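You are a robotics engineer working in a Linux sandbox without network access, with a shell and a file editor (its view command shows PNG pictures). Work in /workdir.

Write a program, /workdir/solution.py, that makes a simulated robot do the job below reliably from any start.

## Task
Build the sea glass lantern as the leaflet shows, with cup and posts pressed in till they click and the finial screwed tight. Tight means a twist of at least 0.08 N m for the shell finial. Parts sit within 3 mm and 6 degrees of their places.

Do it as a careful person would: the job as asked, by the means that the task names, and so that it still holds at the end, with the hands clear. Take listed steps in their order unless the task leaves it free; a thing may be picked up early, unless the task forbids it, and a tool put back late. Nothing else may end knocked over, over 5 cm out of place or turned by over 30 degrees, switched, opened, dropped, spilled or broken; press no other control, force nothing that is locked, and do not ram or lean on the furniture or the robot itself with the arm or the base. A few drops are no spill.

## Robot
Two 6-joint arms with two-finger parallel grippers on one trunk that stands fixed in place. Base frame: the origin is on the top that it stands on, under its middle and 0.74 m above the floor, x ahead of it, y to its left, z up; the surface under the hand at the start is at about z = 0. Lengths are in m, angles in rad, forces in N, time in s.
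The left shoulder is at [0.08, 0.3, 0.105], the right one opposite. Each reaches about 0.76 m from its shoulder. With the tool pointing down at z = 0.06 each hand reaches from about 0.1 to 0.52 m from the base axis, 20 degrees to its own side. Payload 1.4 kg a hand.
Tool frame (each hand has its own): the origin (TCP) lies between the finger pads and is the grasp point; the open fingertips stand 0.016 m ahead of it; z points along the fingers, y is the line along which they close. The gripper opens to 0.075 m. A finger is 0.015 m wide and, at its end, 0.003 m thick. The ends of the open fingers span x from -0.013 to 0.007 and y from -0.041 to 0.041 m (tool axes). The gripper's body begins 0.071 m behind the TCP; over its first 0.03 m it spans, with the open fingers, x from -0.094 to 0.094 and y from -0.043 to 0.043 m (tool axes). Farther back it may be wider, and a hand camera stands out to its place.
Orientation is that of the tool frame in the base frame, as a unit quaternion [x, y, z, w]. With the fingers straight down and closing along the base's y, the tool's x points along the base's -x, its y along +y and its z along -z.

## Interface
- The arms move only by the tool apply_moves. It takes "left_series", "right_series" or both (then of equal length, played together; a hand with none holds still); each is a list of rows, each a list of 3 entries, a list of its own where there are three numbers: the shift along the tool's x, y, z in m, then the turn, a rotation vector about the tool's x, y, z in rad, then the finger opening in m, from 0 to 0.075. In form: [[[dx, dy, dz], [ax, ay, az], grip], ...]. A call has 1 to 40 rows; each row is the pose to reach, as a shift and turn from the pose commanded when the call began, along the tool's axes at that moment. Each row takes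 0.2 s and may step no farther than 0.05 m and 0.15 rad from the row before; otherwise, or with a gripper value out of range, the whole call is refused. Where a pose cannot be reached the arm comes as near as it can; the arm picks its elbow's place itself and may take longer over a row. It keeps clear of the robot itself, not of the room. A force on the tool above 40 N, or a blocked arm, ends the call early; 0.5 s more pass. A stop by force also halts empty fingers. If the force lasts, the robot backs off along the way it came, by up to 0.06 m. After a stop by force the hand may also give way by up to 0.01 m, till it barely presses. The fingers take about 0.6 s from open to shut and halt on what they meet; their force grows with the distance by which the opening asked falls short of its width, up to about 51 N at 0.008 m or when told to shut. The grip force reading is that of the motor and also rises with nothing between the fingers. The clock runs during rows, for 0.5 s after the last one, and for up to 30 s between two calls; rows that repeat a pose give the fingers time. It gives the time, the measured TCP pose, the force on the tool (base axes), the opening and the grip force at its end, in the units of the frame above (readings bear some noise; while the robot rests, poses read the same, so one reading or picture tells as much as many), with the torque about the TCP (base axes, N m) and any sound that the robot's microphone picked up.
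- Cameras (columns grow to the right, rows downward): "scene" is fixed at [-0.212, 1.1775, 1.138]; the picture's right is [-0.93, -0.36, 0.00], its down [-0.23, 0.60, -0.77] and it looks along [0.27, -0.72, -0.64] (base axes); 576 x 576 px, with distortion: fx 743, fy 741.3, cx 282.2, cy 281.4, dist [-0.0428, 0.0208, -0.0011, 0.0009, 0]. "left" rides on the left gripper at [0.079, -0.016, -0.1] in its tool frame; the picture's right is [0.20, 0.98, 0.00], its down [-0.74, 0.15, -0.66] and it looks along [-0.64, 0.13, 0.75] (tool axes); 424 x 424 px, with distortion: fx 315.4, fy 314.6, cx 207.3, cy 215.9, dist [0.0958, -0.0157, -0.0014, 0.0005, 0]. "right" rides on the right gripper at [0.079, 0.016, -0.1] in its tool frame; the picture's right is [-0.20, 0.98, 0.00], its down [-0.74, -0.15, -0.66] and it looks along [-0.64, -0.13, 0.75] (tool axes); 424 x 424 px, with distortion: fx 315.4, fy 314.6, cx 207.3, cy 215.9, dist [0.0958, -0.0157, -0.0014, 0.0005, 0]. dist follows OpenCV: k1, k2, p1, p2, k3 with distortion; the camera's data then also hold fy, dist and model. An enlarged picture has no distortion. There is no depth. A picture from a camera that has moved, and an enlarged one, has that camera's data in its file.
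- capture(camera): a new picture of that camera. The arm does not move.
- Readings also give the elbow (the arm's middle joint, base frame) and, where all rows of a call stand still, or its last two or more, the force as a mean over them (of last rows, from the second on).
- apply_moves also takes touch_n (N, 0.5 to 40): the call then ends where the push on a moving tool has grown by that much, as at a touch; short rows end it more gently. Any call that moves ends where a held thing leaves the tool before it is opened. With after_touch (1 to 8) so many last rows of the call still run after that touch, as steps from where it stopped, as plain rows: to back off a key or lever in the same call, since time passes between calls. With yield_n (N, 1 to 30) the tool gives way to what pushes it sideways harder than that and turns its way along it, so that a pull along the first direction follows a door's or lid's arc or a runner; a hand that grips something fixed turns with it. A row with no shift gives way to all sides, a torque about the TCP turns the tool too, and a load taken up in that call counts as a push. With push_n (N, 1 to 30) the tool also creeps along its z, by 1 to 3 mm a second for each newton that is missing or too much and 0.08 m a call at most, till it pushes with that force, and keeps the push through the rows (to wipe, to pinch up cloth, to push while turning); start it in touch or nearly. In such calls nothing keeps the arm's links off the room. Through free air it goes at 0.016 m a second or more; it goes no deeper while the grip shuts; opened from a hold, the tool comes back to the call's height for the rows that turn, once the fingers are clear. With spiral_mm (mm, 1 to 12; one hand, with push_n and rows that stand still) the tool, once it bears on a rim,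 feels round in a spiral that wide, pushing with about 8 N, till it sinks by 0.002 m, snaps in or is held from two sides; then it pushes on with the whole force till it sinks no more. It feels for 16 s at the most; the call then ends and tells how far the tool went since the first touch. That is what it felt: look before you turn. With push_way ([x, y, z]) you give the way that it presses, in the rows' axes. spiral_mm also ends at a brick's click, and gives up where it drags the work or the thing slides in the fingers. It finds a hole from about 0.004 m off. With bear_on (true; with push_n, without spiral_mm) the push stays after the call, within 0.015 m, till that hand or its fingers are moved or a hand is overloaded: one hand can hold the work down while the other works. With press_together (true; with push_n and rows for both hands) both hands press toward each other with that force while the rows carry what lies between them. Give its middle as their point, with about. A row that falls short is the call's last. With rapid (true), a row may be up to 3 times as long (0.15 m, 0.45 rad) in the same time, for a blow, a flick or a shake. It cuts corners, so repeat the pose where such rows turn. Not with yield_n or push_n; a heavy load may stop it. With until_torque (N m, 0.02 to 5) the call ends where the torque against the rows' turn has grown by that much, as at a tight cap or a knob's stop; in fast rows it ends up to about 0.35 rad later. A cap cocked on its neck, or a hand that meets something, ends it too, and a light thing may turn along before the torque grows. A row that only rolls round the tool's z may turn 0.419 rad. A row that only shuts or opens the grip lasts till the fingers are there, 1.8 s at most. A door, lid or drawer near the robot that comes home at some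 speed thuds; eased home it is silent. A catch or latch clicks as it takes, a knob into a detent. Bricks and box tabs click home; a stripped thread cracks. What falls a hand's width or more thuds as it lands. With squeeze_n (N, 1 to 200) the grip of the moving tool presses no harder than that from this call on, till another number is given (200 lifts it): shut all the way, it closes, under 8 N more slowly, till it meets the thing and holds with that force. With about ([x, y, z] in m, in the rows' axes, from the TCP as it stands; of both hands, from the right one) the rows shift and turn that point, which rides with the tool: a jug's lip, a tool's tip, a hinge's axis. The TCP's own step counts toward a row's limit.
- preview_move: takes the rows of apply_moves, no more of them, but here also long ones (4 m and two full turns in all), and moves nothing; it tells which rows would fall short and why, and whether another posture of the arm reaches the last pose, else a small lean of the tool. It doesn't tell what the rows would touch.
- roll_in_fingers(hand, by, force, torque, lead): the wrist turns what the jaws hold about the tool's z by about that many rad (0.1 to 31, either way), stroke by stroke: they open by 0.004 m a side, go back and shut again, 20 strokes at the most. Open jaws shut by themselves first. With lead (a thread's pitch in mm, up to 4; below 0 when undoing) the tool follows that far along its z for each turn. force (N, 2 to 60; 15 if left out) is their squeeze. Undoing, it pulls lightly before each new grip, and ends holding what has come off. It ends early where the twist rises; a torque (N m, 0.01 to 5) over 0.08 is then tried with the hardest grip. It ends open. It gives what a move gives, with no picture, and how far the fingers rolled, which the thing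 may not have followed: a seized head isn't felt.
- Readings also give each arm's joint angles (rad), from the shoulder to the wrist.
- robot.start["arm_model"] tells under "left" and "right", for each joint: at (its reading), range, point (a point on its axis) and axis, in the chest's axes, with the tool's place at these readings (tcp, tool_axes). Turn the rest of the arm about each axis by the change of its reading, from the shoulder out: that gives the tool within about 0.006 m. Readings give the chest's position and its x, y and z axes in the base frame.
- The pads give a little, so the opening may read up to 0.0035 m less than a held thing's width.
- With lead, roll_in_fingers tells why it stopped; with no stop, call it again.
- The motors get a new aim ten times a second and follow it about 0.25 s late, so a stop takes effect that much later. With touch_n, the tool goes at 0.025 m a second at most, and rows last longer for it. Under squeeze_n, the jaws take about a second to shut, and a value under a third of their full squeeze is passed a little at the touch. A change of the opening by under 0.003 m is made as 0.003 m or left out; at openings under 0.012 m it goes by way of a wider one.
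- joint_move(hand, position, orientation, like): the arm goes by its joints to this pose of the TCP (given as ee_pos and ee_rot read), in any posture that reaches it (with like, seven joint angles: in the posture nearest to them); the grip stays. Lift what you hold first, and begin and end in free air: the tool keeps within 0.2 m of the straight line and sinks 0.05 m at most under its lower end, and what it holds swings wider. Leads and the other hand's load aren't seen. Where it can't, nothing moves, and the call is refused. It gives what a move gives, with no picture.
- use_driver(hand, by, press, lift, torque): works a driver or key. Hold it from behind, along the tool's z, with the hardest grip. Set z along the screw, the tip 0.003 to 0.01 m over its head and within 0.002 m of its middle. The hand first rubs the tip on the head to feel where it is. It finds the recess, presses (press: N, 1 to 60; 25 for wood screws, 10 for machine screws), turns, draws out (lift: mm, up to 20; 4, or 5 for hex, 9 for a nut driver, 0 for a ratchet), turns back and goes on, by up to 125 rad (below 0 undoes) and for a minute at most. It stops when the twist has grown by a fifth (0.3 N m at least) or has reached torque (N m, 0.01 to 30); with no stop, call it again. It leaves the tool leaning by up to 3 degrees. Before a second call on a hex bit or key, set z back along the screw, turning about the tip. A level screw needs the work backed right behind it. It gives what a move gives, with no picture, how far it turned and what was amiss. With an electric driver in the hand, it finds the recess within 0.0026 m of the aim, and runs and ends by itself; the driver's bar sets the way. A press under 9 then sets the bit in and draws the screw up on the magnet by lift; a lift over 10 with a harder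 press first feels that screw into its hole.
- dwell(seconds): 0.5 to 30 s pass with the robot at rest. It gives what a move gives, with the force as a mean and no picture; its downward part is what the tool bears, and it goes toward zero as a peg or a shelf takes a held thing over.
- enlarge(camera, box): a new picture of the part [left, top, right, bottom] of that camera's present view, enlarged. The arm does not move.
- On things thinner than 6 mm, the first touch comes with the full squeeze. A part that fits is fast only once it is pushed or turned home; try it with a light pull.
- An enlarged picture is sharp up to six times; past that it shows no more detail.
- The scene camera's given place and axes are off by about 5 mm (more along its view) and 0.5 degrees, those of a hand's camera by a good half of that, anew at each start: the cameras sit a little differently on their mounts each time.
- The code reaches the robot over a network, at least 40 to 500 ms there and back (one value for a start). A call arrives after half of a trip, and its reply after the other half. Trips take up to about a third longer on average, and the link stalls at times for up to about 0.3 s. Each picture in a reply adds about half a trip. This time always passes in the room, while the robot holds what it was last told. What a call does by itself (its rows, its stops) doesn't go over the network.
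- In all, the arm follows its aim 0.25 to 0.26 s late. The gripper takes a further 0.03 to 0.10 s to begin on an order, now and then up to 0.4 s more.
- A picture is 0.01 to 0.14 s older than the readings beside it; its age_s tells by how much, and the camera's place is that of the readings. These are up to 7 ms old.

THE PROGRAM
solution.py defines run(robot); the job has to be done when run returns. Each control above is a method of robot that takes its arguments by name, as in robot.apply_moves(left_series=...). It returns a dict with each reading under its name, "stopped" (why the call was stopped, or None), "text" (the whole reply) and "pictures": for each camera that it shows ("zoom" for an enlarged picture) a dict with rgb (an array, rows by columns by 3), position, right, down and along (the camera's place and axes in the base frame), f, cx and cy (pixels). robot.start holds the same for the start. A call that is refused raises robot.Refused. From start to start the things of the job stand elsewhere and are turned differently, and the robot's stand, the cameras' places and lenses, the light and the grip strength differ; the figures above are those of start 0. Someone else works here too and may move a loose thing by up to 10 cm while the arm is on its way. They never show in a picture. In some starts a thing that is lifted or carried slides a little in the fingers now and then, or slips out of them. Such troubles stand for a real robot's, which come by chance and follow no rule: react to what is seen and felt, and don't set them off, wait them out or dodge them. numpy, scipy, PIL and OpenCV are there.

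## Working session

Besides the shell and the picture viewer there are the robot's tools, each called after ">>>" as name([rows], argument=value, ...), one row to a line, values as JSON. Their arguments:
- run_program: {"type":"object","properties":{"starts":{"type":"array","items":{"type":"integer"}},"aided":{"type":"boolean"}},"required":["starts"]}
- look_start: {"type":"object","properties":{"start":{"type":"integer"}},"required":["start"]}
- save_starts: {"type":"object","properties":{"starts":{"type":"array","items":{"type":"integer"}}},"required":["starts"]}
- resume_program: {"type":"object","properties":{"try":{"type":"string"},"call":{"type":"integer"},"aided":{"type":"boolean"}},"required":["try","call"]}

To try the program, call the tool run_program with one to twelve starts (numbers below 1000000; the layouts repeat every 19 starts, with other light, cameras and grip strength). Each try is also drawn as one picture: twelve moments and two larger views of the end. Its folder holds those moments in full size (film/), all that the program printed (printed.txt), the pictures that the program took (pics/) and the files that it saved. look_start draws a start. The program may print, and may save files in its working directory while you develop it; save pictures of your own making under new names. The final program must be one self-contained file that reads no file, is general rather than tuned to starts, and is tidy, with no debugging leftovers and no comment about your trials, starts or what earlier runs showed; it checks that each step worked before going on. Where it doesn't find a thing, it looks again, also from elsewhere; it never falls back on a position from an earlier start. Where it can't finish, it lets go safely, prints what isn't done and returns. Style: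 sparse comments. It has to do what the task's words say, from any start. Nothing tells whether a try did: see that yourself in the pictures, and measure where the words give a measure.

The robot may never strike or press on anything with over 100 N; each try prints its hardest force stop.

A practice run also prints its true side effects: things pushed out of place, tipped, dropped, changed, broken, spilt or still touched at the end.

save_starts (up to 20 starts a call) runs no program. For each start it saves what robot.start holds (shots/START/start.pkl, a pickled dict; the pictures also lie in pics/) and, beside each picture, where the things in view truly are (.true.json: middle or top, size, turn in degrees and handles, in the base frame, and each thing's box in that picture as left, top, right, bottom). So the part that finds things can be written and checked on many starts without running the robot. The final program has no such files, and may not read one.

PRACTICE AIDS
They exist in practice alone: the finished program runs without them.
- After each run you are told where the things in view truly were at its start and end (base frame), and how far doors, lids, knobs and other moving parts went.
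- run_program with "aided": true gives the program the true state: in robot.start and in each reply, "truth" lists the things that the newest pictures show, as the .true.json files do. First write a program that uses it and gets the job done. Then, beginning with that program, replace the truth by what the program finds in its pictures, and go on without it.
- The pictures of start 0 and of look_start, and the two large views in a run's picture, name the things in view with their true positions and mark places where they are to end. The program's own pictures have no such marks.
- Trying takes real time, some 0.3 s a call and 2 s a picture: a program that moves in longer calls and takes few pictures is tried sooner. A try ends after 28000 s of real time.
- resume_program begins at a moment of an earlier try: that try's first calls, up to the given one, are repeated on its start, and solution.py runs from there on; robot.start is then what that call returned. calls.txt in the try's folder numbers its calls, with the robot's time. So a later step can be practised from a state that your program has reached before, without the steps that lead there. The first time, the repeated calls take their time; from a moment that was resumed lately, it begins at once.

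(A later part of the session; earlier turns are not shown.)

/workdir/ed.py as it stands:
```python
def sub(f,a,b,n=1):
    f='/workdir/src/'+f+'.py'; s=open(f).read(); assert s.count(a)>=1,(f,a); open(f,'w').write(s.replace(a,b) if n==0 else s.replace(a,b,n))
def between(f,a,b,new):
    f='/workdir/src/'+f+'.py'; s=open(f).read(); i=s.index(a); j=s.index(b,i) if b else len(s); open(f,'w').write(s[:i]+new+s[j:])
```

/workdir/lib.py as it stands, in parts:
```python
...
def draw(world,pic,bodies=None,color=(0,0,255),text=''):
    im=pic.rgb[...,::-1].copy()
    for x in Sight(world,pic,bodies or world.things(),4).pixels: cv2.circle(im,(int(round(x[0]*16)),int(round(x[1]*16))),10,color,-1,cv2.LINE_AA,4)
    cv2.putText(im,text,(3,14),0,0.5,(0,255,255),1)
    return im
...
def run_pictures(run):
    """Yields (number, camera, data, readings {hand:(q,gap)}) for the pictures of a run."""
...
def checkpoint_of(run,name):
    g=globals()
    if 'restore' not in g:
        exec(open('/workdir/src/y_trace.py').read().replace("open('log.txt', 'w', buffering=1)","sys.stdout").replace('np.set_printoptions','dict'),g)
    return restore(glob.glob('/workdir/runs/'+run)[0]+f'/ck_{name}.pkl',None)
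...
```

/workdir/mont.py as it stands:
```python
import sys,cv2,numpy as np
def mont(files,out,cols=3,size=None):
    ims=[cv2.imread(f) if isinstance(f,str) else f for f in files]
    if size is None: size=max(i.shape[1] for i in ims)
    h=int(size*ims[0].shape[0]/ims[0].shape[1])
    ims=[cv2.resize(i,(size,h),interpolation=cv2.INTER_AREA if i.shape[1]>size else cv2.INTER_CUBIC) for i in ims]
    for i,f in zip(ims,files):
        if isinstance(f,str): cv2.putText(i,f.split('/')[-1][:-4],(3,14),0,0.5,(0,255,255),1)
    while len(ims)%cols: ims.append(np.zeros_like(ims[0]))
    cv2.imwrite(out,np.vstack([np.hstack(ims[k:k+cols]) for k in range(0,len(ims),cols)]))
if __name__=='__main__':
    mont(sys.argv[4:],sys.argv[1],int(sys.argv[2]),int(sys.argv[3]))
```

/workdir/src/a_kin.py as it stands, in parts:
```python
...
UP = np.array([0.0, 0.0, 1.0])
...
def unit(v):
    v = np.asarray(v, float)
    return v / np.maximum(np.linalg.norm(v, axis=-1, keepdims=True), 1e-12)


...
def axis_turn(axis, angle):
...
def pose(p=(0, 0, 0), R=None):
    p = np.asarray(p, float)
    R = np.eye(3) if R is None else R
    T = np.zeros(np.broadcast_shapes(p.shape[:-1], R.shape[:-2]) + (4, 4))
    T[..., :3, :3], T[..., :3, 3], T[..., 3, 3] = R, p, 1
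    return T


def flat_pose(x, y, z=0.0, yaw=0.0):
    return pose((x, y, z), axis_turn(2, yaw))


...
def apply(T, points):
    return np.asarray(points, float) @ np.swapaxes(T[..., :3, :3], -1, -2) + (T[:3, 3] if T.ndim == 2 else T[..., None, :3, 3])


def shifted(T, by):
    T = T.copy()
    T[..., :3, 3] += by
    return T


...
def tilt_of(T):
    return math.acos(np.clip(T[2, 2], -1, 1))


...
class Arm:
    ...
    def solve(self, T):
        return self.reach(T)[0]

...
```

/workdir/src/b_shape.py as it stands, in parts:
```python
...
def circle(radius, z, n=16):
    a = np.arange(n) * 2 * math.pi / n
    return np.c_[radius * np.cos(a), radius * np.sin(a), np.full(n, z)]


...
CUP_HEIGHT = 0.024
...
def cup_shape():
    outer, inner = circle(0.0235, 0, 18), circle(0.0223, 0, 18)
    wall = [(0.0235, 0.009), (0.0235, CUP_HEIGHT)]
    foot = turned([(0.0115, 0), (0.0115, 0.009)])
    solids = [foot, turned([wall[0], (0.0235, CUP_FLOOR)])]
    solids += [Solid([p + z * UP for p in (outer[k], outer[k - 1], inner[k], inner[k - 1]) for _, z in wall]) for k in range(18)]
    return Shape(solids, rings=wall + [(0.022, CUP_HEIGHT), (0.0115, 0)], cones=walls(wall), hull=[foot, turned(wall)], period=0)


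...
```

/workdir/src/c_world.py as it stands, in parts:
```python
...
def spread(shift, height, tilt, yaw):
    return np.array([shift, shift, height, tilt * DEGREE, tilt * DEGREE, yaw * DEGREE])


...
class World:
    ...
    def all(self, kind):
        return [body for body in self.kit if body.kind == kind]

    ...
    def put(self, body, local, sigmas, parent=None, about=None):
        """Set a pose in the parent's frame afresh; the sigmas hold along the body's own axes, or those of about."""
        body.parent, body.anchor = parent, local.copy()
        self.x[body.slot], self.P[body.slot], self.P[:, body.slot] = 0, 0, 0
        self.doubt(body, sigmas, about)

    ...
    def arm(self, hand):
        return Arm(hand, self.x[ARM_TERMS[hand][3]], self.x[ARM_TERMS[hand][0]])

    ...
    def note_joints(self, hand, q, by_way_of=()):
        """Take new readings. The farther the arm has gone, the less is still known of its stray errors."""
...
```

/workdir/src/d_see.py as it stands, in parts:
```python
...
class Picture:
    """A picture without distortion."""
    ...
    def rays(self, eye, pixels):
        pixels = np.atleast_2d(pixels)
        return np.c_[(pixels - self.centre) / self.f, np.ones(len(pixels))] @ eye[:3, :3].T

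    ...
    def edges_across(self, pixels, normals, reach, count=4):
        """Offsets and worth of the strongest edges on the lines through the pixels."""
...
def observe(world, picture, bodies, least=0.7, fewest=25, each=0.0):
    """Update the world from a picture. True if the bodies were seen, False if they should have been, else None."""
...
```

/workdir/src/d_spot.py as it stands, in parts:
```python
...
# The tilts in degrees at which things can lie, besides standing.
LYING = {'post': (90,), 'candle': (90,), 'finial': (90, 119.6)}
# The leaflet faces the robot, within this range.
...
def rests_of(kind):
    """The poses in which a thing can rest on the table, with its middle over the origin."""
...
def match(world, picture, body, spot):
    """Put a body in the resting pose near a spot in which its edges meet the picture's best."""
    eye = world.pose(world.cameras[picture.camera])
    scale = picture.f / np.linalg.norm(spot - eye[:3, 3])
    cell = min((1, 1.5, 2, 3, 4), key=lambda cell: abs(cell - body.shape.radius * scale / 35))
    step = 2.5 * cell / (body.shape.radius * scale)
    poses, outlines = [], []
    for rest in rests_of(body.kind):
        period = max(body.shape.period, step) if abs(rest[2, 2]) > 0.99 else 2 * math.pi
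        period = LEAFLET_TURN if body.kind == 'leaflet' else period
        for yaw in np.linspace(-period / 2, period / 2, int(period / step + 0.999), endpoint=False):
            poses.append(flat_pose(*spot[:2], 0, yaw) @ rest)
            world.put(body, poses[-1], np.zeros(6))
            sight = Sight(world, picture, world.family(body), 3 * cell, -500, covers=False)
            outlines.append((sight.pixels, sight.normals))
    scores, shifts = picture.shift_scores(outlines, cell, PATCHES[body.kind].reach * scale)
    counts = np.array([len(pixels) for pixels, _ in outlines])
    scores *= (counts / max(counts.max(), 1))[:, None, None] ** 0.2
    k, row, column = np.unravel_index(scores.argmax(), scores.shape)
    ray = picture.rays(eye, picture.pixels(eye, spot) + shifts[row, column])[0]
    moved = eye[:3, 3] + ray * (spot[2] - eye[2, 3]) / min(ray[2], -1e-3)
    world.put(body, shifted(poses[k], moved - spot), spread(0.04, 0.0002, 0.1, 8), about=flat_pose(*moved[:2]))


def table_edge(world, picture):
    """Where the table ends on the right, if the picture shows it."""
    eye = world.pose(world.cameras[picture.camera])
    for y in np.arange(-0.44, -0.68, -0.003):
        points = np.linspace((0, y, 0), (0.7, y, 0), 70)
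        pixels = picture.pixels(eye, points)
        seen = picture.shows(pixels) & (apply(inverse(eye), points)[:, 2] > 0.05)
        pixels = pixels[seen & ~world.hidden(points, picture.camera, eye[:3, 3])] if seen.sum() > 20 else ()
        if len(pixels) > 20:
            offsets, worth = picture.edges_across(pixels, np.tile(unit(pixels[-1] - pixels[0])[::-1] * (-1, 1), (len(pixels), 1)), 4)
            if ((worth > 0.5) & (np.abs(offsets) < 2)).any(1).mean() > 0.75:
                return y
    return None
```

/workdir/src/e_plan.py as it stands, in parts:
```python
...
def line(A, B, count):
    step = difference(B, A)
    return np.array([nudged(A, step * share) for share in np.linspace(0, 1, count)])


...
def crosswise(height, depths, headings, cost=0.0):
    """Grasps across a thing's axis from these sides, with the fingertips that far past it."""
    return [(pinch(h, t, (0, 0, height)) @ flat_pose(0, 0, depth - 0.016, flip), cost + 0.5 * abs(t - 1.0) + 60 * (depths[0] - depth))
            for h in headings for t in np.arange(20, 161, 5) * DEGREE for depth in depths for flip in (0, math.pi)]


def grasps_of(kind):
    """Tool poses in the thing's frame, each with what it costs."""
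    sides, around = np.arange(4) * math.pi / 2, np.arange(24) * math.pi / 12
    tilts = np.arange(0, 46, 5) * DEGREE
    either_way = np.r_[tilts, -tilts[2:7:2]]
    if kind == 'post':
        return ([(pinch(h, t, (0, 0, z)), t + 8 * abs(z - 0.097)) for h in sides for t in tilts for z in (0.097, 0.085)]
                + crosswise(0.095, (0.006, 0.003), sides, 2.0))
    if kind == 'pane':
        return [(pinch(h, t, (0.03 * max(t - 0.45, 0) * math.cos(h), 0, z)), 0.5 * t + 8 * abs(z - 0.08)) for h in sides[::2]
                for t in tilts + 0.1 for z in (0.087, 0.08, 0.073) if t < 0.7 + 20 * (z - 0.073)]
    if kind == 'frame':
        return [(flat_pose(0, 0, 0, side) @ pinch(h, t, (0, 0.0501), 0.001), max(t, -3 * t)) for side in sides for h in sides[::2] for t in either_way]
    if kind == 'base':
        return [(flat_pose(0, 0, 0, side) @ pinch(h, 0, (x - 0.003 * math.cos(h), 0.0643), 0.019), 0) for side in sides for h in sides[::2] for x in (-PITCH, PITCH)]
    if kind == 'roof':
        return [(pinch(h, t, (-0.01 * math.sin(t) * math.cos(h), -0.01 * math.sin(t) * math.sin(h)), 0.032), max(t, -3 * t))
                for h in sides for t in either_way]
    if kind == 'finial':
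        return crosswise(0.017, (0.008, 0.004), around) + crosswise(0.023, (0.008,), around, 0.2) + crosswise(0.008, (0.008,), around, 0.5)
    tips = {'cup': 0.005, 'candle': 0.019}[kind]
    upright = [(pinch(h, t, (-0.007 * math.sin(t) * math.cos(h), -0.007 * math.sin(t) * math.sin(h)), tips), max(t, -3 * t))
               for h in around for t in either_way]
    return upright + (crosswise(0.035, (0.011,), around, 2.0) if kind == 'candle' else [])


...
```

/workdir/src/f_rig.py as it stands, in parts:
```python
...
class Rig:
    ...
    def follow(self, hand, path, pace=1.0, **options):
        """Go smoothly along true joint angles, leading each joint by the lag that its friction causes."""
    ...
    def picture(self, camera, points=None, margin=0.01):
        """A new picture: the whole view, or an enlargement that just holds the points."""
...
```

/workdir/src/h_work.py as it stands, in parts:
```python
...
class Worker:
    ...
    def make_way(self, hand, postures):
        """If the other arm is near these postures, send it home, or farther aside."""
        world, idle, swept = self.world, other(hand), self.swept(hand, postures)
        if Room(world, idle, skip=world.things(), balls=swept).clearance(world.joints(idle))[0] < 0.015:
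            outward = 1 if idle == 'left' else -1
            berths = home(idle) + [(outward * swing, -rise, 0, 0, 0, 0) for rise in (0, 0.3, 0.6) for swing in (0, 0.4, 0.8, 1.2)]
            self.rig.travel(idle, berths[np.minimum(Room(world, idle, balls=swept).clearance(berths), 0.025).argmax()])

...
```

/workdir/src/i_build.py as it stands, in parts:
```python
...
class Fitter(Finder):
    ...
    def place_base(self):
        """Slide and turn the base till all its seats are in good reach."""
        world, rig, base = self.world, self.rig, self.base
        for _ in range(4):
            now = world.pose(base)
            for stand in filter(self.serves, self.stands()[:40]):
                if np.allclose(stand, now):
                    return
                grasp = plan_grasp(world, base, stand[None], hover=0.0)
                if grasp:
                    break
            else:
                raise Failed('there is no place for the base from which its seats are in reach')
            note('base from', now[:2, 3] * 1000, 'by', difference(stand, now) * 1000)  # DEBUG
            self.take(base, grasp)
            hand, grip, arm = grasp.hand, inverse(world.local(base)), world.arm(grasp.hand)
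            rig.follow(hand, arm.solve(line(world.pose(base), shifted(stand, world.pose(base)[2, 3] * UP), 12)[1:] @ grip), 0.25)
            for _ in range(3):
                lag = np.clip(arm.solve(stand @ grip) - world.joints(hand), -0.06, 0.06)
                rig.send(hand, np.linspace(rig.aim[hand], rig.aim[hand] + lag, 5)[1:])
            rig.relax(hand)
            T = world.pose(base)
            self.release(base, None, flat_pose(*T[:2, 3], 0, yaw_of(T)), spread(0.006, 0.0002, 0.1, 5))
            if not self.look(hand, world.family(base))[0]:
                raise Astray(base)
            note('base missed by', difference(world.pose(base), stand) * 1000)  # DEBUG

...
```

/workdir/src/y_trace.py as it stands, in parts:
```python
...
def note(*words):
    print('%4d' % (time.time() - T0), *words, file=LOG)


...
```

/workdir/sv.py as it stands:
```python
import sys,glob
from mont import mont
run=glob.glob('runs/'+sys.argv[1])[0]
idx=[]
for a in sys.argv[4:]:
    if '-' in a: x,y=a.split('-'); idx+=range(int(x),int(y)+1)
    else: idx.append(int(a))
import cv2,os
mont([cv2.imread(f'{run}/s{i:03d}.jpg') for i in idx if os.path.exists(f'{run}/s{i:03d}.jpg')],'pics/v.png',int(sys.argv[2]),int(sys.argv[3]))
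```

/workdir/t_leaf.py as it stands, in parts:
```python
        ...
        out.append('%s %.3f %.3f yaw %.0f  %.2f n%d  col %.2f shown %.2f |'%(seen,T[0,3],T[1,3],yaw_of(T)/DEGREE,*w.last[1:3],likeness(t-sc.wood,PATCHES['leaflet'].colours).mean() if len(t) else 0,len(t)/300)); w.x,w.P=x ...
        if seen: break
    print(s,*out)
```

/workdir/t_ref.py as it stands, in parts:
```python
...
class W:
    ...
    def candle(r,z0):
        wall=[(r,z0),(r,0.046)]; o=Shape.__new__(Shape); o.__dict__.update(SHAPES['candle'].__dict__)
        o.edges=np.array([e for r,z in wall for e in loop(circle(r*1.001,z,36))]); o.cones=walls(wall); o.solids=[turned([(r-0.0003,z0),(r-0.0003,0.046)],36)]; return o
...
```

```bash
cd /workdir && for r in 028_start61 028_start55 028_start58 029_start65; do echo == $r; grep -E "left the tool" -B4 -A14 runs/$r/log.txt | grep -vE "   edge|closer|^--" | cut -c1-150; done
```

```text
== 028_start61
 235    see 46 left candle 1.00 n158 s4 OK
 237    see 47 left candle 0.99 n203 s1 OK
 241    miss [ 0.11 -0.3  -0.8  -0.87 -2.85  1.67] gap 39.1 16.6
 243    hover [-1.1   0.57  1.16  1.24  0.01  0.07] tilt 10
 246    call 60 left CUT stopped in row 6 (left hand): the held thing left the tool; the commanded pose is now the measured one stopped in row 6 (left
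 246 TROUBLE the candle was not where it should be
 246 CHECKPOINT trouble108 call 108
 246 RECOVER candle left [ 0.25 -0.04  0.08]
 250    see 48 scene pane block 0.93 n149 s1 OK
 250    see 48 scene post block 0.97 n205 s1 OK
 252    candidate 49 scene candle 0.208 0.066 0.00 n 0 s 0 colour 0.94 shown 0.31 None
 254    candidate 50 scene candle 0.610 -0.607 0.23 n 120 s 2 colour 0.13 shown 1.00 False
 257 explore left [0.22 0.1  0.02] ['candle'] []
 258    see 51 left post block 0.93 n281 s1 OK
 259    candidate 52 left candle 0.209 0.068 0.94 n 157 s 3 colour 0.78 shown 1.00 True
 261 explore left [0.21 0.07 0.02] [] ['candle']
 262    see 53 left base 0.98 n154 s1 OK
1033    see 132 right finial 0.81 n149 s1 OK
1037    see 133 right finial 0.89 n216 s0 OK
1041    miss [-0.23  0.78  0.72 -3.18  0.57  0.25] gap 26.6 22.8
1044    hover [ 0.99 -0.78  2.36  0.35 -0.18 -0.08] tilt 70
1046    call 335 right CUT stopped in row 5 (right hand): the held thing left the tool; the commanded pose is now the measured one stopped in row 5 (r
1046 TROUBLE the finial was not where it should be
1046 CHECKPOINT trouble469 call 469
1046 RECOVER finial right [ 0.48 -0.44  0.12]
1051    see 134 scene base 0.98 n244 s1 OK
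1053    candidate 135 scene finial 0.071 0.046 0.00 n 0 s 4 colour 0.45 shown 0.88 False
1054    candidate 136 scene finial 0.157 -0.038 0.00 n 0 s 0 colour 0.67 shown 0.38 None
1055 explore right [ 0.5  -0.46  0.02] ['finial'] []
1058    candidate 138 right finial 0.372 -0.326 0.00 n 0 s 1 colour 0.83 shown 0.88 False
1059    candidate 139 right finial 0.499 -0.465 0.35 n 148 s 0 colour 0.19 shown 0.98 False
1061 explore right [ 0.38 -0.46  0.02] ['finial'] []
1063    candidate 141 right finial 0.316 -0.318 0.00 n 0 s 4 colour 0.82 shown 0.83 False
== 028_start55
 953 take finial right tilt 15 [-0.64 -0.52  2.61  0.88 -0.2  -0.84] 
 956    see 180 right finial 0.82 n152 s0 OK
 958    see 181 right finial 0.93 n192 s1 OK
 961    miss [-0.25  0.38  0.15 -9.1   5.52 -2.  ] gap 26.5 22.2
 963    call 322 right CUT stopped in row 5 (right hand): the held thing left the tool; the commanded pose is now the measured one stopped in row 5 (r
 963 TROUBLE the finial was not where it should be
 963 CHECKPOINT trouble504 call 504
 963 RECOVER finial right [ 0.16 -0.4   0.04]
 968    candidate 183 scene finial 0.144 -0.179 0.00 n 0 s 5 colour 0.06 shown 0.99 False
 969    candidate 184 scene finial 0.017 0.092 0.00 n 0 s 4 colour 0.07 shown 1.00 False
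 970    candidate 185 scene finial 0.163 -0.422 0.00 n 0 s 0 colour 0.17 shown 0.25 None
 975 explore left [ 0.18 -0.38  0.02] ['finial'] []
 977    candidate 187 left finial 0.241 -0.062 0.40 n 82 s 2 colour 0.91 shown 0.81 False
 979    candidate 188 left finial 0.161 -0.379 0.82 n 164 s 0 colour 0.57 shown 1.00 True
 984 explore left [ 0.16 -0.38  0.01] [] ['finial']
== 028_start58
 883    see 130 right finial 0.85 n147 s0 OK
 885    see 131 right finial 0.87 n175 s1 OK
 889    miss [-0.24  0.35  0.52  4.56  3.81 -3.76] gap 26.1 21.6
 891    hover [ 0.84 -0.53  2.12  0.52 -0.04 -0.03] tilt 60
 894    call 318 right CUT stopped in row 6 (right hand): the held thing left the tool; the commanded pose is now the measured one stopped in row 6 (r
 894 TROUBLE the finial was not where it should be
 894 CHECKPOINT trouble450 call 450
 894 RECOVER finial right [ 0.29 -0.34  0.07]
 897    see 132 scene base 0.89 n350 s0 OK
 899    candidate 133 scene finial -0.006 0.075 0.00 n 0 s 2 colour 0.80 shown 0.87 False
 900    candidate 134 scene finial 0.049 0.077 0.04 n 47 s 3 colour 0.55 shown 1.00 False
 902    candidate 135 scene finial 0.340 -0.336 0.52 n 71 s 1 colour 0.41 shown 1.00 False
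 906 explore right [ 0.26 -0.34  0.02] ['finial'] []
 907    see 136 right pane block 0.90 n136 s1 OK
 908    candidate 137 right finial 0.354 -0.344 0.84 n 170 s 0 colour 0.83 shown 1.00 True
 910 explore right [ 0.35 -0.35  0.01] [] ['finial']
 910    see 138 right pane block 0.96 n121 s0 OK
== 029_start65
 725 take roof right tilt 35 [ 0.16 -0.54  2.59  0.5  -0.13 -0.19] 
 727    see 111 right roof 0.97 n216 s0 OK
 729    see 112 right roof 0.94 n253 s1 OK
 732    miss [ 0.4  -0.43 -0.75  3.51  7.82  5.28] gap 33.7 58.1
 735    call 271 right CUT stopped in row 7 (right hand): the held thing left the tool; the commanded pose is now the measured one stopped in row 7 (r
 735 TROUBLE the roof was not where it should be
 735 CHECKPOINT trouble384 call 384
 735 RECOVER roof right [ 0.29 -0.28  0.03]
 740    candidate 114 scene roof 0.285 -0.280 0.94 n 314 s 1 colour 0.71 shown 0.97 True
 744 explore right [ 0.29 -0.28  0.04] [] ['roof']
 745    see 115 right roof 0.97 n194 s1 OK
 745    see 115 right pane block 0.98 n126 s0 OK
 746 take roof right tilt 35 [-0.2  -0.07  2.23  1.11  0.6   1.77] 
 751    see 116 right roof 0.97 n266 s2 OK
 753    see 117 right roof 0.98 n250 s1 OK
 756    miss [-0.02 -0.06 -0.83 -1.86  2.85 -2.78] gap 33.7 57.6
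 758    hover [ 0.87  0.16  1.38  1.22 -0.46 -0.83] tilt 35
```

```bash
cd /workdir && python3 sv.py 028_start61 4 400 46-47 52 54-58
```

```text
(no output)
```

View /workdir/pics/v.png

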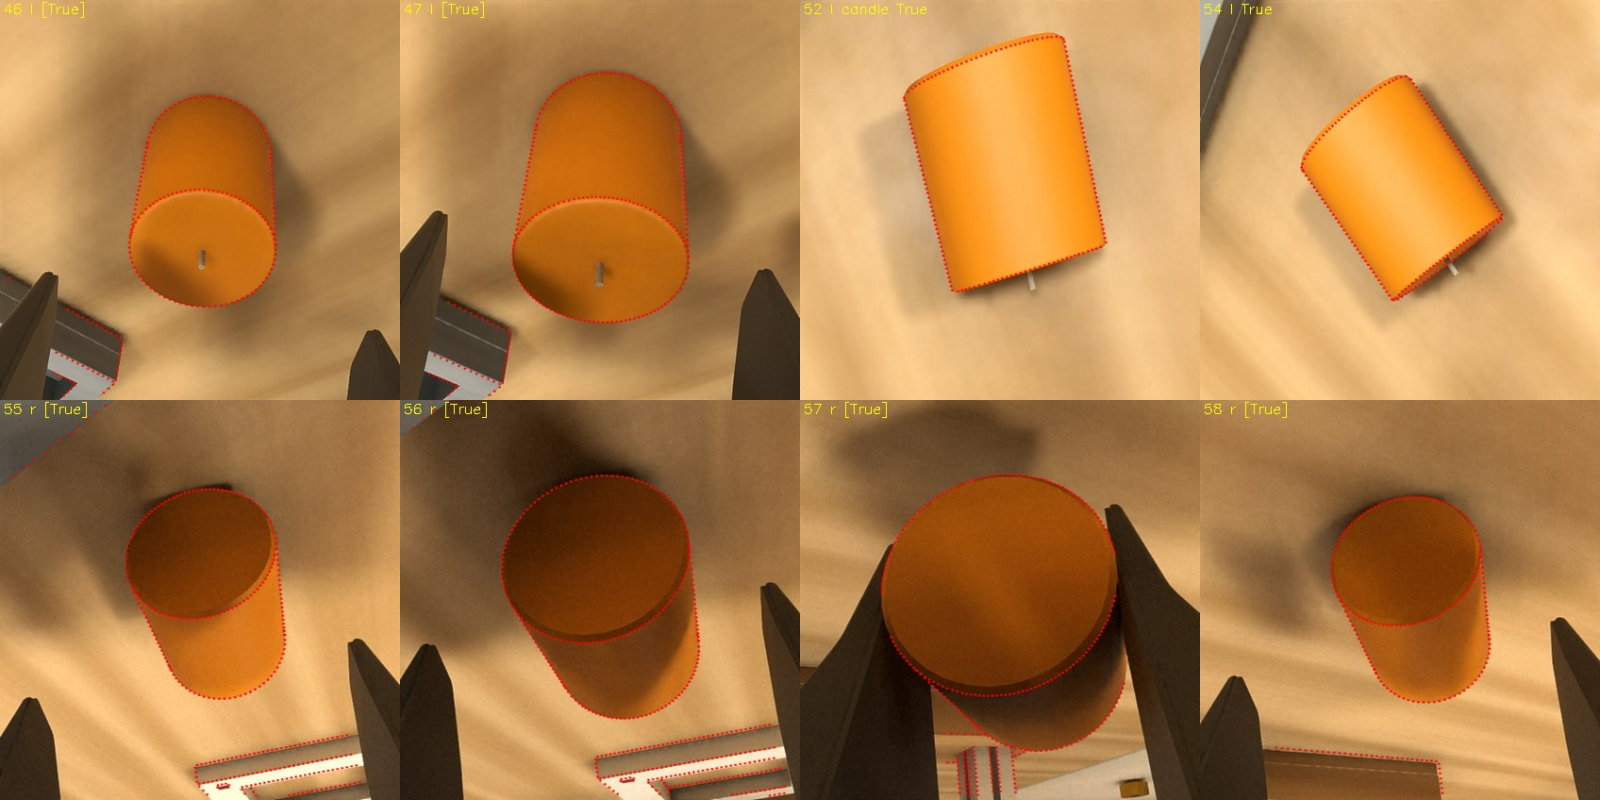

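```bash
cd /workdir && python3 - <<'E'
from ed import *
sub('d_spot','''def table_edge(world, picture):''','''def shows_wick(picture, eye, T):
    """How clearly a wick stands out from the top of a candle in the pose T."""
    pixels = picture.pixels(eye, apply(T, np.linspace(0.051, 0.0535, 6)[:, None] * UP))
    across = np.tile(unit(pixels[-1] - pixels[0])[::-1] * (-1, 1), (len(pixels), 1))
    half = 0.0008 * picture.f / np.linalg.norm(T[:3, 3] - eye[:3, 3])
    offsets, worth = picture.edges_across(pixels, across, int(2 * half) + 4)
    return np.median(np.minimum(*[(worth * (np.abs(offsets - side) < half + 1)).max(1) for side in (-half - 0.5, half + 0.5)]))


def right_way_round(world, picture, candle):
    """A lying candle looks much the same from both ends: see whether the end that faces the camera has the wick."""
    eye, T = world.pose(world.cameras[picture.camera]), world.pose(candle)
    ways = [T, T @ pose(2 * candle.shape.middle, axis_turn(0, math.pi))]
    near, far = sorted(ways, key=lambda way: way[:3, 2] @ (way[:3, 3] + way[:3, 2] * candle.shape.middle[2] - eye[:3, 3]))
    note('   wick', shows_wick(picture, eye, near), shows_wick(picture, eye, far))  # DEBUG
    world.put(candle, near if shows_wick(picture, eye, near) > 0.3 else far, spread(0.002, 0.0002, 0.1, 3), about=flat_pose(*T[:3, 3]))


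def table_edge(world, picture):''')
E
cat > t_wick.py <<'E'
exec(open('lib.py').read())
def test(run,ck,numbers,shift=None):
    k=checkpoint_of(run,ck); w=k.world; c=w.all('candle')[0]; ims=[]
    for n,cam,d,state in run_pictures(run):
        if n>max(numbers): break
        if n not in numbers: continue
        for h,(q,g) in state.items(): w.note_joints(h,q); w.gap[h]=g
        pic=Picture(cam,d); eye=w.pose(w.cameras[cam]); ray=pic.rays(eye,pic.size/2)[0]; spot=eye[:3,3]+ray*(0.022-eye[2,3])/ray[2]
        x,P=w.x.copy(),w.P.copy()
        match(w,pic,c,spot); ok=observe(w,pic,[c],0.7,40); print(run,n,cam,ok,w.last,'f %.0f'%pic.f,w.pose(c)[:3,2])
        right_way_round(w,pic,c); im=draw(w,pic,[c],text=str(n))
        p=pic.pixels(w.pose(w.cameras[cam]),apply(w.pose(c),0.058*UP)); cv2.circle(im,tuple(int(v) for v in p),5,(255,0,0),1); ims.append(cv2.resize(im,(300,300)))
        w.x,w.P=x,P
    return ims
ims=test('028_start61','trouble108',[46,47,52,54,55,56,58,59])
for r in ('029_start63','029_start64','029_start65','029_start66','029_start67','029_start68','029_start70','029_start72'):
    L=open(f'runs/{r}/log.txt').read(); ns=[int(x) for x in re.findall(r'see (\d+) (?:left|right) candle',L)][:1]+[int(x) for x in re.findall(r'closer (\d+) (?:left|right) candle',L)][:1]
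    ims+=test(r,'survey',ns)
ims+=[ims[0]*0]*(-len(ims)%6)
cv2.imwrite('pics/v.png',np.vstack([np.hstack(ims[i:i+6]) for i in range(0,len(ims),6)]))
E
OMP_NUM_THREADS=1 python3 t_wick.py 2>&1 | cut -c1-170
```

```text
028_start61 46 left True ('candle', np.float64(1.0), np.int64(158), np.float64(0.6105208583915585)) f 656 [ 0.0005 -0.0002  1.    ]
   1    wick 0.91712236 0.025754204
028_start61 47 left True ('candle', np.float64(0.995049504950495), np.int64(202), np.float64(1.0092262923908648)) f 660 [ 0.0006 -0.      1.    ]
   1    wick 0.9266595 0.037687674
028_start61 52 left True ('candle', np.float64(0.9430379746835443), np.int64(158), np.float64(2.8040796641113537)) f 1131 [-0.1369 -0.9906  0.0002]
   1    wick 0.9579108 0.035840176
028_start61 54 left True ('candle', np.float64(0.9254658385093167), np.int64(161), np.float64(1.5112575504885817)) f 1024 [0.1387 0.9903 0.0005]
   1    wick 0.979784 0.015973395
028_start61 55 right True ('candle', np.float64(0.9882352941176471), np.int64(170), np.float64(0.10403354077712315)) f 658 [-0.1345 -0.9909  0.0002]
   1    wick 0.13248464 0.11144053
028_start61 56 right True ('candle', np.float64(1.0), np.int64(204), np.float64(0.2610432711615927)) f 689 [-0.1373 -0.9905  0.0002]
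   2    wick 0.22513303 0.07508342
028_start61 58 right True ('candle', np.float64(0.9940119760479041), np.int64(167), np.float64(0.5440564728832978)) f 653 [-0.7081 -0.7061  0.0003]
   2    wick 0.12598717 0.08669923
028_start61 59 left True ('candle', np.float64(0.9645390070921985), np.int64(141), np.float64(2.4830397690261683)) f 640 [-0.7083 -0.7059  0.    ]
   2    wick 0.04351785 0.012122883
029_start63 76 right True ('candle', np.float64(1.0), np.int64(182), np.float64(0.5216270684563113)) f 1536 [-0.0003  0.001   1.    ]
   3    wick 0.9198698 0.023490174
029_start63 86 left True ('candle', np.float64(0.9748427672955975), np.int64(159), np.float64(1.514334851596373)) f 666 [ 0.0005 -0.0003  1.    ]
   3    wick 0.92091227 0.031784456
029_start64 44 right True ('candle', np.float64(0.9602272727272727), np.int64(176), np.float64(0.6320811840909955)) f 1926 [-0.0003 -0.0004  1.    ]
   4    wick 0.9271327 0.13191289
029_start64 73 left True ('candle', np.float64(1.0), np.int64(161), np.float64(0.8457221349109224)) f 651 [0.0002 0.0003 1.    ]
   4    wick 0.92087513 0.044101726
029_start65 23 right True ('candle', np.float64(0.9838709677419355), np.int64(186), np.float64(0.31295220812987956)) f 1744 [-0.0003 -0.0006  1.    ]
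   5    wick 0.9443801 0.0644902
029_start65 37 left True ('candle', np.float64(1.0), np.int64(160), np.float64(1.4228121567659577)) f 673 [ 0.0001 -0.0001  1.    ]
   5    wick 0.91643286 0.0600072
029_start66 18 left True ('candle', np.float64(1.0), np.int64(127), np.float64(2.442010159493354)) f 1194 [0.0008 0.0007 1.    ]
   6    wick 0.89880395 0.0707893
029_start66 56 right True ('candle', np.float64(0.9883040935672515), np.int64(171), np.float64(3.509347999623193)) f 685 [-0.0005  0.0004  1.    ]
   6    wick 0.91929984 0.09515135
029_start67 18 left True ('candle', np.float64(0.9873417721518988), np.int64(158), np.float64(0.5455979978999523)) f 1674 [ 0. -0.  1.]
   7    wick 0.9513629 0.009386483
029_start67 58 left True ('candle', np.float64(0.9936708860759493), np.int64(158), np.float64(1.9510135252856255)) f 669 [ 0.0005 -0.0001  1.    ]
   7    wick 0.89732426 0.009922244
029_start68 20 right True ('candle', np.float64(1.0), np.int64(148), np.float64(0.1992944696689687)) f 1173 [0.0002 0.0002 1.    ]
   8    wick 0.8650179 0.016772373
029_start68 35 left True ('candle', np.float64(0.9935897435897436), np.int64(156), np.float64(0.8546184982110645)) f 632 [0.0003 0.0002 1.    ]
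   8    wick 0.9275879 0.019182095
029_start70 34 right True ('candle', np.float64(0.945054945054945), np.int64(182), np.float64(1.1133083610758108)) f 1571 [-0.0002  0.0012  1.    ]
   9    wick 0.9517176 0.16436791
029_start70 50 left True ('candle', np.float64(0.9874213836477987), np.int64(159), np.float64(1.5018956147037503)) f 645 [0.0002 0.0001 1.    ]
   9    wick 0.9005325 0.1093363
029_start72 38 right True ('candle', np.float64(0.9551282051282052), np.int64(156), np.float64(0.266587110731234)) f 1770 [0.0003 0.0002 1.    ]
  10    wick 0.9596337 0.10627707
029_start72 53 left True ('candle', np.float64(0.9938650306748467), np.int64(163), np.float64(0.4302122830204339)) f 659 [ 0.0001 -0.0002  1.    ]
  10    wick 0.8702956 0.13385977
```

View /workdir/pics/v.png

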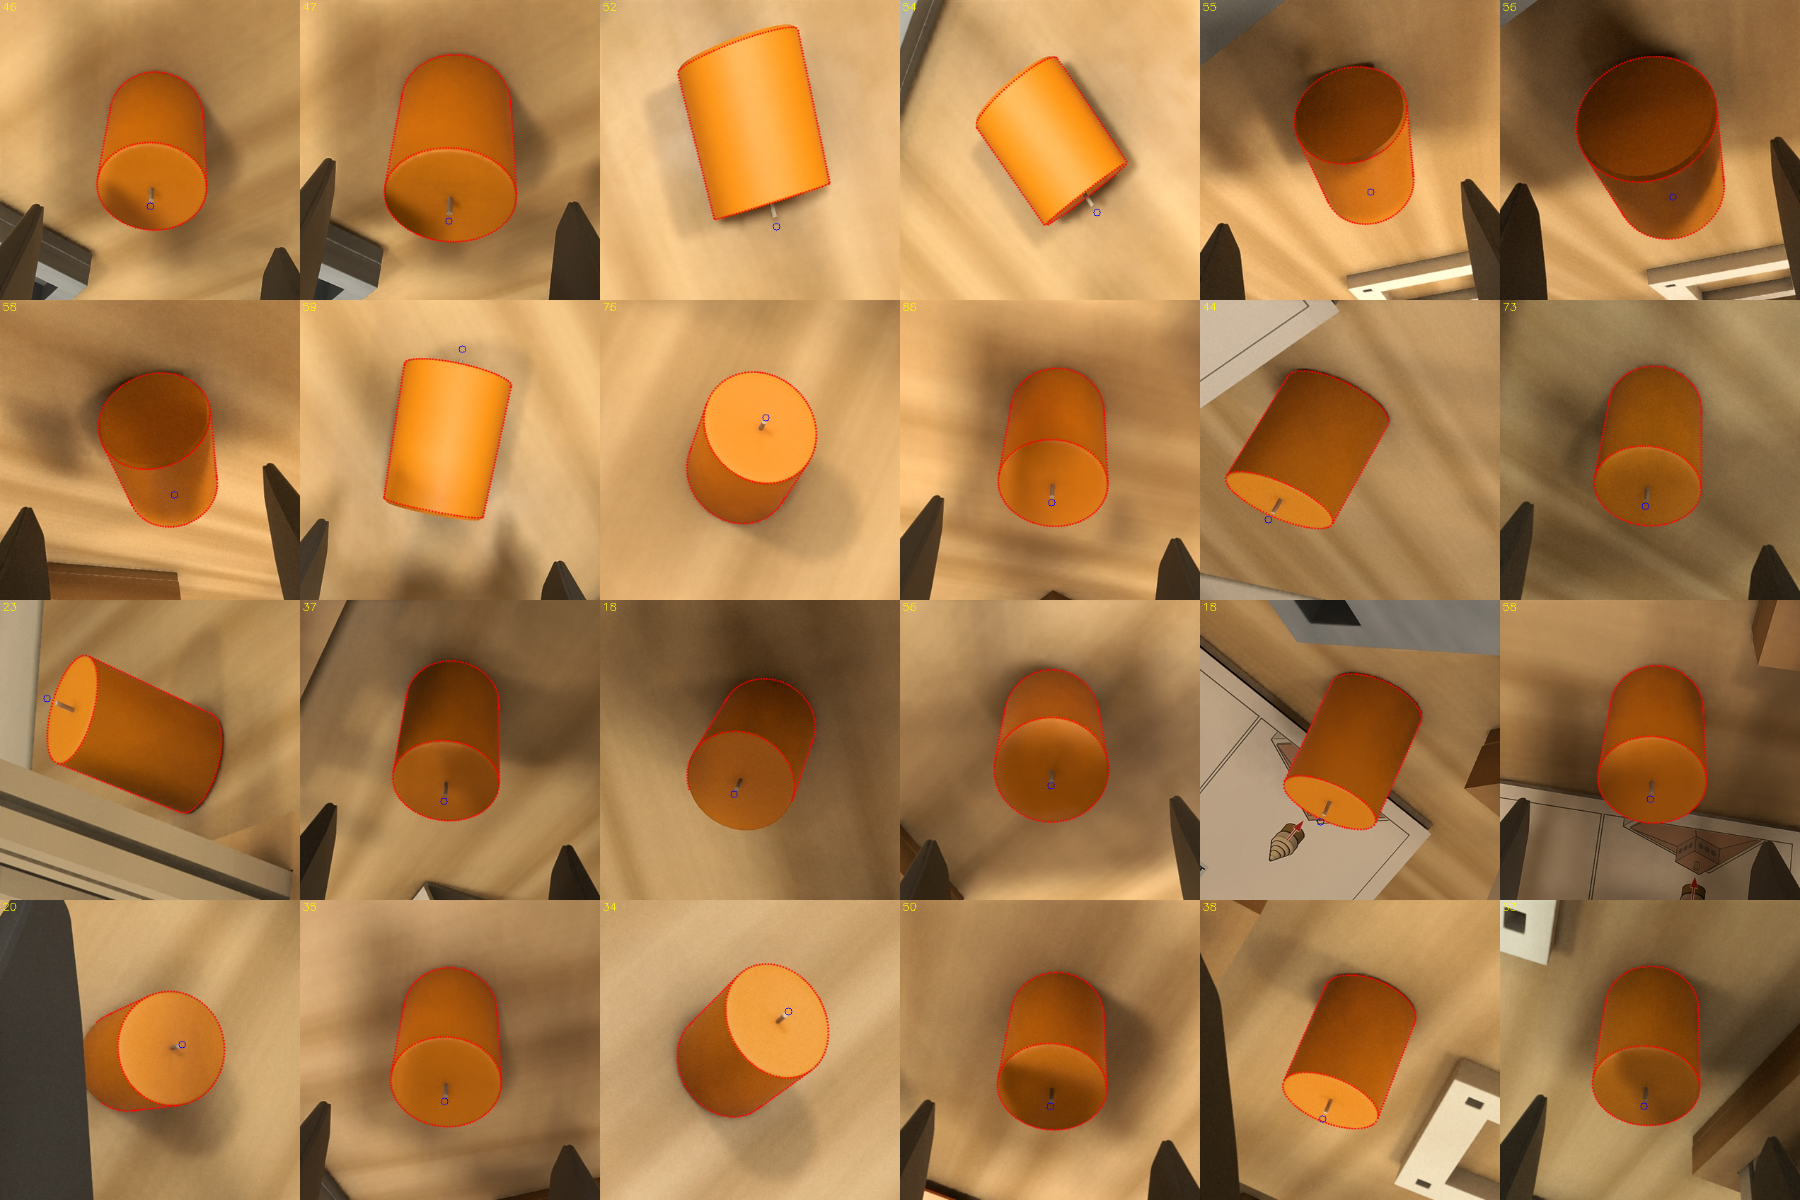

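```bash
cd /workdir && python3 - <<'E'
from ed import *
sub('d_spot','''    note('   wick', shows_wick(picture, eye, near), shows_wick(picture, eye, far))  # DEBUG
    world.put(candle, near if shows_wick(picture, eye, near) > 0.3 else far,''','''    note('   wick', shows_wick(picture, eye, near), shows_wick(picture, eye, far))  # DEBUG
    world.put(candle, near if shows_wick(picture, eye, near) > 0.55 else far,''')
sub('h_zfind','''        if seen:
            body.checked |= clear and camera != 'scene'
''','''        if seen:
            body.checked |= clear and camera != 'scene'
            if body.kind == 'candle' and body.checked and tilt_of(world.pose(body)) > 1:
                right_way_round(world, picture, body)
''')
sub('d_spot','''LYING = {'post': (90,), 'candle': (90,), 'finial': (90, 119.6)}''','''LYING = {'post': (90,), 'candle': (90,), 'cup': (90, 180), 'finial': (90, 119.6)}''')
sub('d_spot','''    for rest in rests_of(body.kind):
        period''','''    for rest in rests_of(body.kind)[:None if body.lost_at is not None or body.kind == 'finial' else 1]:
        period''')
sub('b_shape','''rings=wall + [(0.022, CUP_HEIGHT), (0.0115, 0)]''','''rings=wall + [(0.022, CUP_HEIGHT), (0.0115, 0), (0.004, 0)]''')
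sub('e_plan','''    return upright + (crosswise(0.035, (0.011,), around, 2.0) if kind == 'candle' else [])''','''    return upright + (crosswise(0.035, (0.011,), around, 2.0) if kind == 'candle' else crosswise(0.013, (0.004,), around, 2.0))''')
sub('i_build','''            rig.follow(hand, arm.solve(line(world.pose(base), shifted(stand, world.pose(base)[2, 3] * UP), 12)[1:] @ grip), 0.25)
''','''            way = arm.solve(line(world.pose(base), shifted(stand, world.pose(base)[2, 3] * UP), 12)[1:] @ grip)
            self.make_way(hand, way[::2])
            rig.follow(hand, way, 0.25)
''')
E
grep -n "def tilt_of" -A4 src/a_kin.py; sed -n 1,100p src/b_shape.py; python3 sv.py 028_start61 4 300 61-68; cat src/x_one.py | head -40
```

```text
84:def tilt_of(T):
85-    return math.acos(np.clip(T[2, 2], -1, 1))
86-
87-
88-def wrap(angle, period=2 * math.pi):


# ---------------------------------------------------------------- shapes

class Solid:
    """A convex solid, given by its corners."""

    def __init__(self, *corners):
        self.corners = np.vstack(corners).astype(float)
        planes = ConvexHull(self.corners).equations
        self.planes = planes[np.unique(planes.round(5) + 0.0, axis=0, return_index=True)[1]]
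        self.middle = (self.corners.min(0) + self.corners.max(0)) / 2
        self.radius = np.linalg.norm(self.corners - self.middle, axis=1).max()

    def distance(self, points):
        return (points @ self.planes[:, :3].T + self.planes[:, 3]).max(-1)

    def hides(self, points, eye, grow):
        """Which of the points the solid hides from the eye."""
        near = passes_near(points, eye, self.middle, self.radius + 2 * abs(grow))
        if near.any():
            height = points[near] @ self.planes[:, :3].T + self.planes[:, 3] - grow
            slope = (eye - points[near]) @ self.planes[:, :3].T
            at = -height / np.where(np.abs(slope) < 1e-12, 1e-12, slope)
            enter = np.where(slope <= -1e-12, at, 0).max(1)
            leave = np.where(slope > -1e-12, at, 1).min(1)
            near[near] = np.maximum(enter, 0) < np.minimum(leave, 1)
        return near


def passes_near(points, eye, middle, radius):
    rays = eye - points
    along = np.clip(((middle - points) * rays).sum(-1) / (rays * rays).sum(-1), 0, 1)
    return np.linalg.norm(points + along[..., None] * rays - middle, axis=-1) < radius


def box(x, y, z):
    return Solid(list(itertools.product(x, y, z)))


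def rectangle(half_x, half_y, z, x=0.0, y=0.0):
    return np.array([(x + a * half_x, y + b * half_y, z) for a, b in ((1, 1), (-1, 1), (-1, -1), (1, -1))])


def square(half, z, x=0.0, y=0.0):
    return rectangle(half, half, z, x, y)


def circle(radius, z, n=16):
    a = np.arange(n) * 2 * math.pi / n
    return np.c_[radius * np.cos(a), radius * np.sin(a), np.full(n, z)]


def turned(profile, n=24):
    return Solid(*[circle(r, z, n) for r, z in profile])


def walls(profile):
    return [a + b for a, b in zip(profile, profile[1:])]


def loop(points):
    return list(zip(points, np.roll(points, -1, 0)))


def cage(*levels):
    """The edges of a stack of polygons."""
    return [e for level in levels for e in loop(level)] + [e for a, b in zip(levels, levels[1:]) for e in zip(a, b)]


def quarters(*points):
    return [np.vstack(points) @ axis_turn(2, k * math.pi / 2).T for k in range(4)]


def along_edges(edges, lengths, gap):
    """Evenly spread points on edges, and the edge of each."""
    counts = np.clip(np.round(lengths / gap), 1, 60).astype(int)
    edge = np.repeat(np.arange(len(edges)), counts)
    share = (np.arange(len(edge)) - np.repeat(np.cumsum(counts) - counts, counts) + 0.5) / counts[edge]
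    return edges[edge, 0] + (edges[edge, 1] - edges[edge, 0]) * share[:, None], edge


class Shape:
    """Solids that hide, a hull that collides, and the edges that show in a picture."""

    def __init__(self, solids, edges=(), rings=(), cones=(), hull=None, period=math.pi / 2):
        self.solids, self.hull, self.cones, self.period = list(solids), list(hull or solids), list(cones), period
        ring_edges = [e for r, z in rings for e in loop(circle(r * 1.001, z, 36 if r > 0.005 else 12))]
        self.edges = np.array(list(edges) + ring_edges).reshape(-1, 2, 3)
        self.corners = np.vstack([s.corners for s in self.hull])
        self.middle = (self.corners.min(0) + self.corners.max(0)) / 2
        self.radius = np.linalg.norm(self.corners - self.middle, axis=1).max()
        self.skin = self.spread_over_hull(300)

    def spread_over_hull(self, count):
        faces = np.vstack([s.corners[ConvexHull(s.corners).simplices] for s in self.hull])
        area = np.linalg.norm(np.cross(faces[:, 1] - faces[:, 0], faces[:, 2] - faces[:, 0]), axis=1)
        random = np.random.default_rng(0)
        chosen = faces[random.choice(len(faces), count, p=area / area.sum())]
        return (chosen * random.dirichlet(np.ones(3), count)[..., None]).sum(1)
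def run(robot):
    k=Worker(robot); w=k.world; rig=k.rig
    try:
        seed(k,robot)
        base=k.known('base')[0]; T0=w.pose(base)
        goal=nudged(T0,np.r_[0,0.0,0,0,0,0.7])
        g=plan_grasp(w,base,goal[None]); k.take(base,g); h=g.hand
        q0=w.q[h]
        for s in np.linspace(0,1,5)[1:]:
            rig.slide(h,nudged(T0,np.r_[0.06*s*np.sign(0.3-T0[0,3]),0.0,0,0,0,0.7*s])@g.tool,0.3); note('F',rig.reply[h+'_force'],rig.reply[h+'_ft_torque'],(rig.aim[h]-w.q[h])*1000,w.gap[h])
        T=w.pose(base); k.release(h,base,None,flat_pose(*T[:2,3],0,yaw_of(T)),spread(.01,.0002,.1,8))
        k.look(h,[base]); note('base off',difference(w.pose(base),T)*1000)
        # press on the base with shut fingers
        for tilt in (0,0.5):
            rig.grip[h]=0; P=apply(w.pose(base),[0.02,0.02,BASE_TOP]); hd=math.atan2(*(P-FOOT[h])[1::-1])+0.6*tilt*np.sign(FOOT[h][1])*2
            T=pinch(hd,tilt,P,BASE_TOP); k.go(h,solve(h,shifted(T,0.04*UP))[0]); rig.slide(h,shifted(T,0.001*UP))
            for d in (0.004,0.008,0.012,0.016,0.02,0.026,0.032):
                rig.send(h,[solve(h,shifted(forward(h,w.q[h]) if d==0.004 else forward(h,rig.aim[h]),-0.005*UP))[0]]*4); r=rig.reply
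                note('press',tilt,r[h+'_force'],r[h+'_ft_torque'],(rig.aim[h]-w.q[h])*1000,jacobian(h,w.q[h],forward(h,w.q[h])[:3,3]).T@np.r_[r[h+'_force'],r[h+'_ft_torque']],difference(w.pose(h),T)*1000)
            rig.slide(h,shifted(T,0.04*UP))
        k.park(h)
        # undersides
        for kind in ('cup','post','pane','roof','frame'):
            b=k.known(kind)[0]; T0=w.pose(b); parent,local=b.parent,w.local(b)
            g=plan_grasp(w,b,T0[None],hover=0.03)
            if not g or not k.take(b,g): note('no',kind); continue
            h=g.hand; s=np.sign(FOOT[h][1]); qa=w.joints(h); Ta=w.pose(h)
            k.look(h,[b])
            k.go(h,solve(h,pose([0.3,0.08*s,0.3],down_tool(-0.8*s,1.0)))[0])
            foot=w.pose(b)[:3,3]; down=-w.pose(b)[:3,2]
            for rep in range(2):
                k.watch(other(h),np.array([foot+0.003*down]),lambda q,e:3*abs(unit(e-foot)@down-(0.75,0.15)[rep]),heights=(-50,60))
                k.look(other(h),[b],points=apply(w.pose(b),b.shape.corners[b.shape.corners[:,2]<0.02]))
            k.park(other(h)); k.go(h,qa); rig.slide(h,T0@g.tool,0.25); k.release(h,b,parent,local,spread(.002,.0003,.3,2)); k.park(h)
    finally: save_calls()
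```

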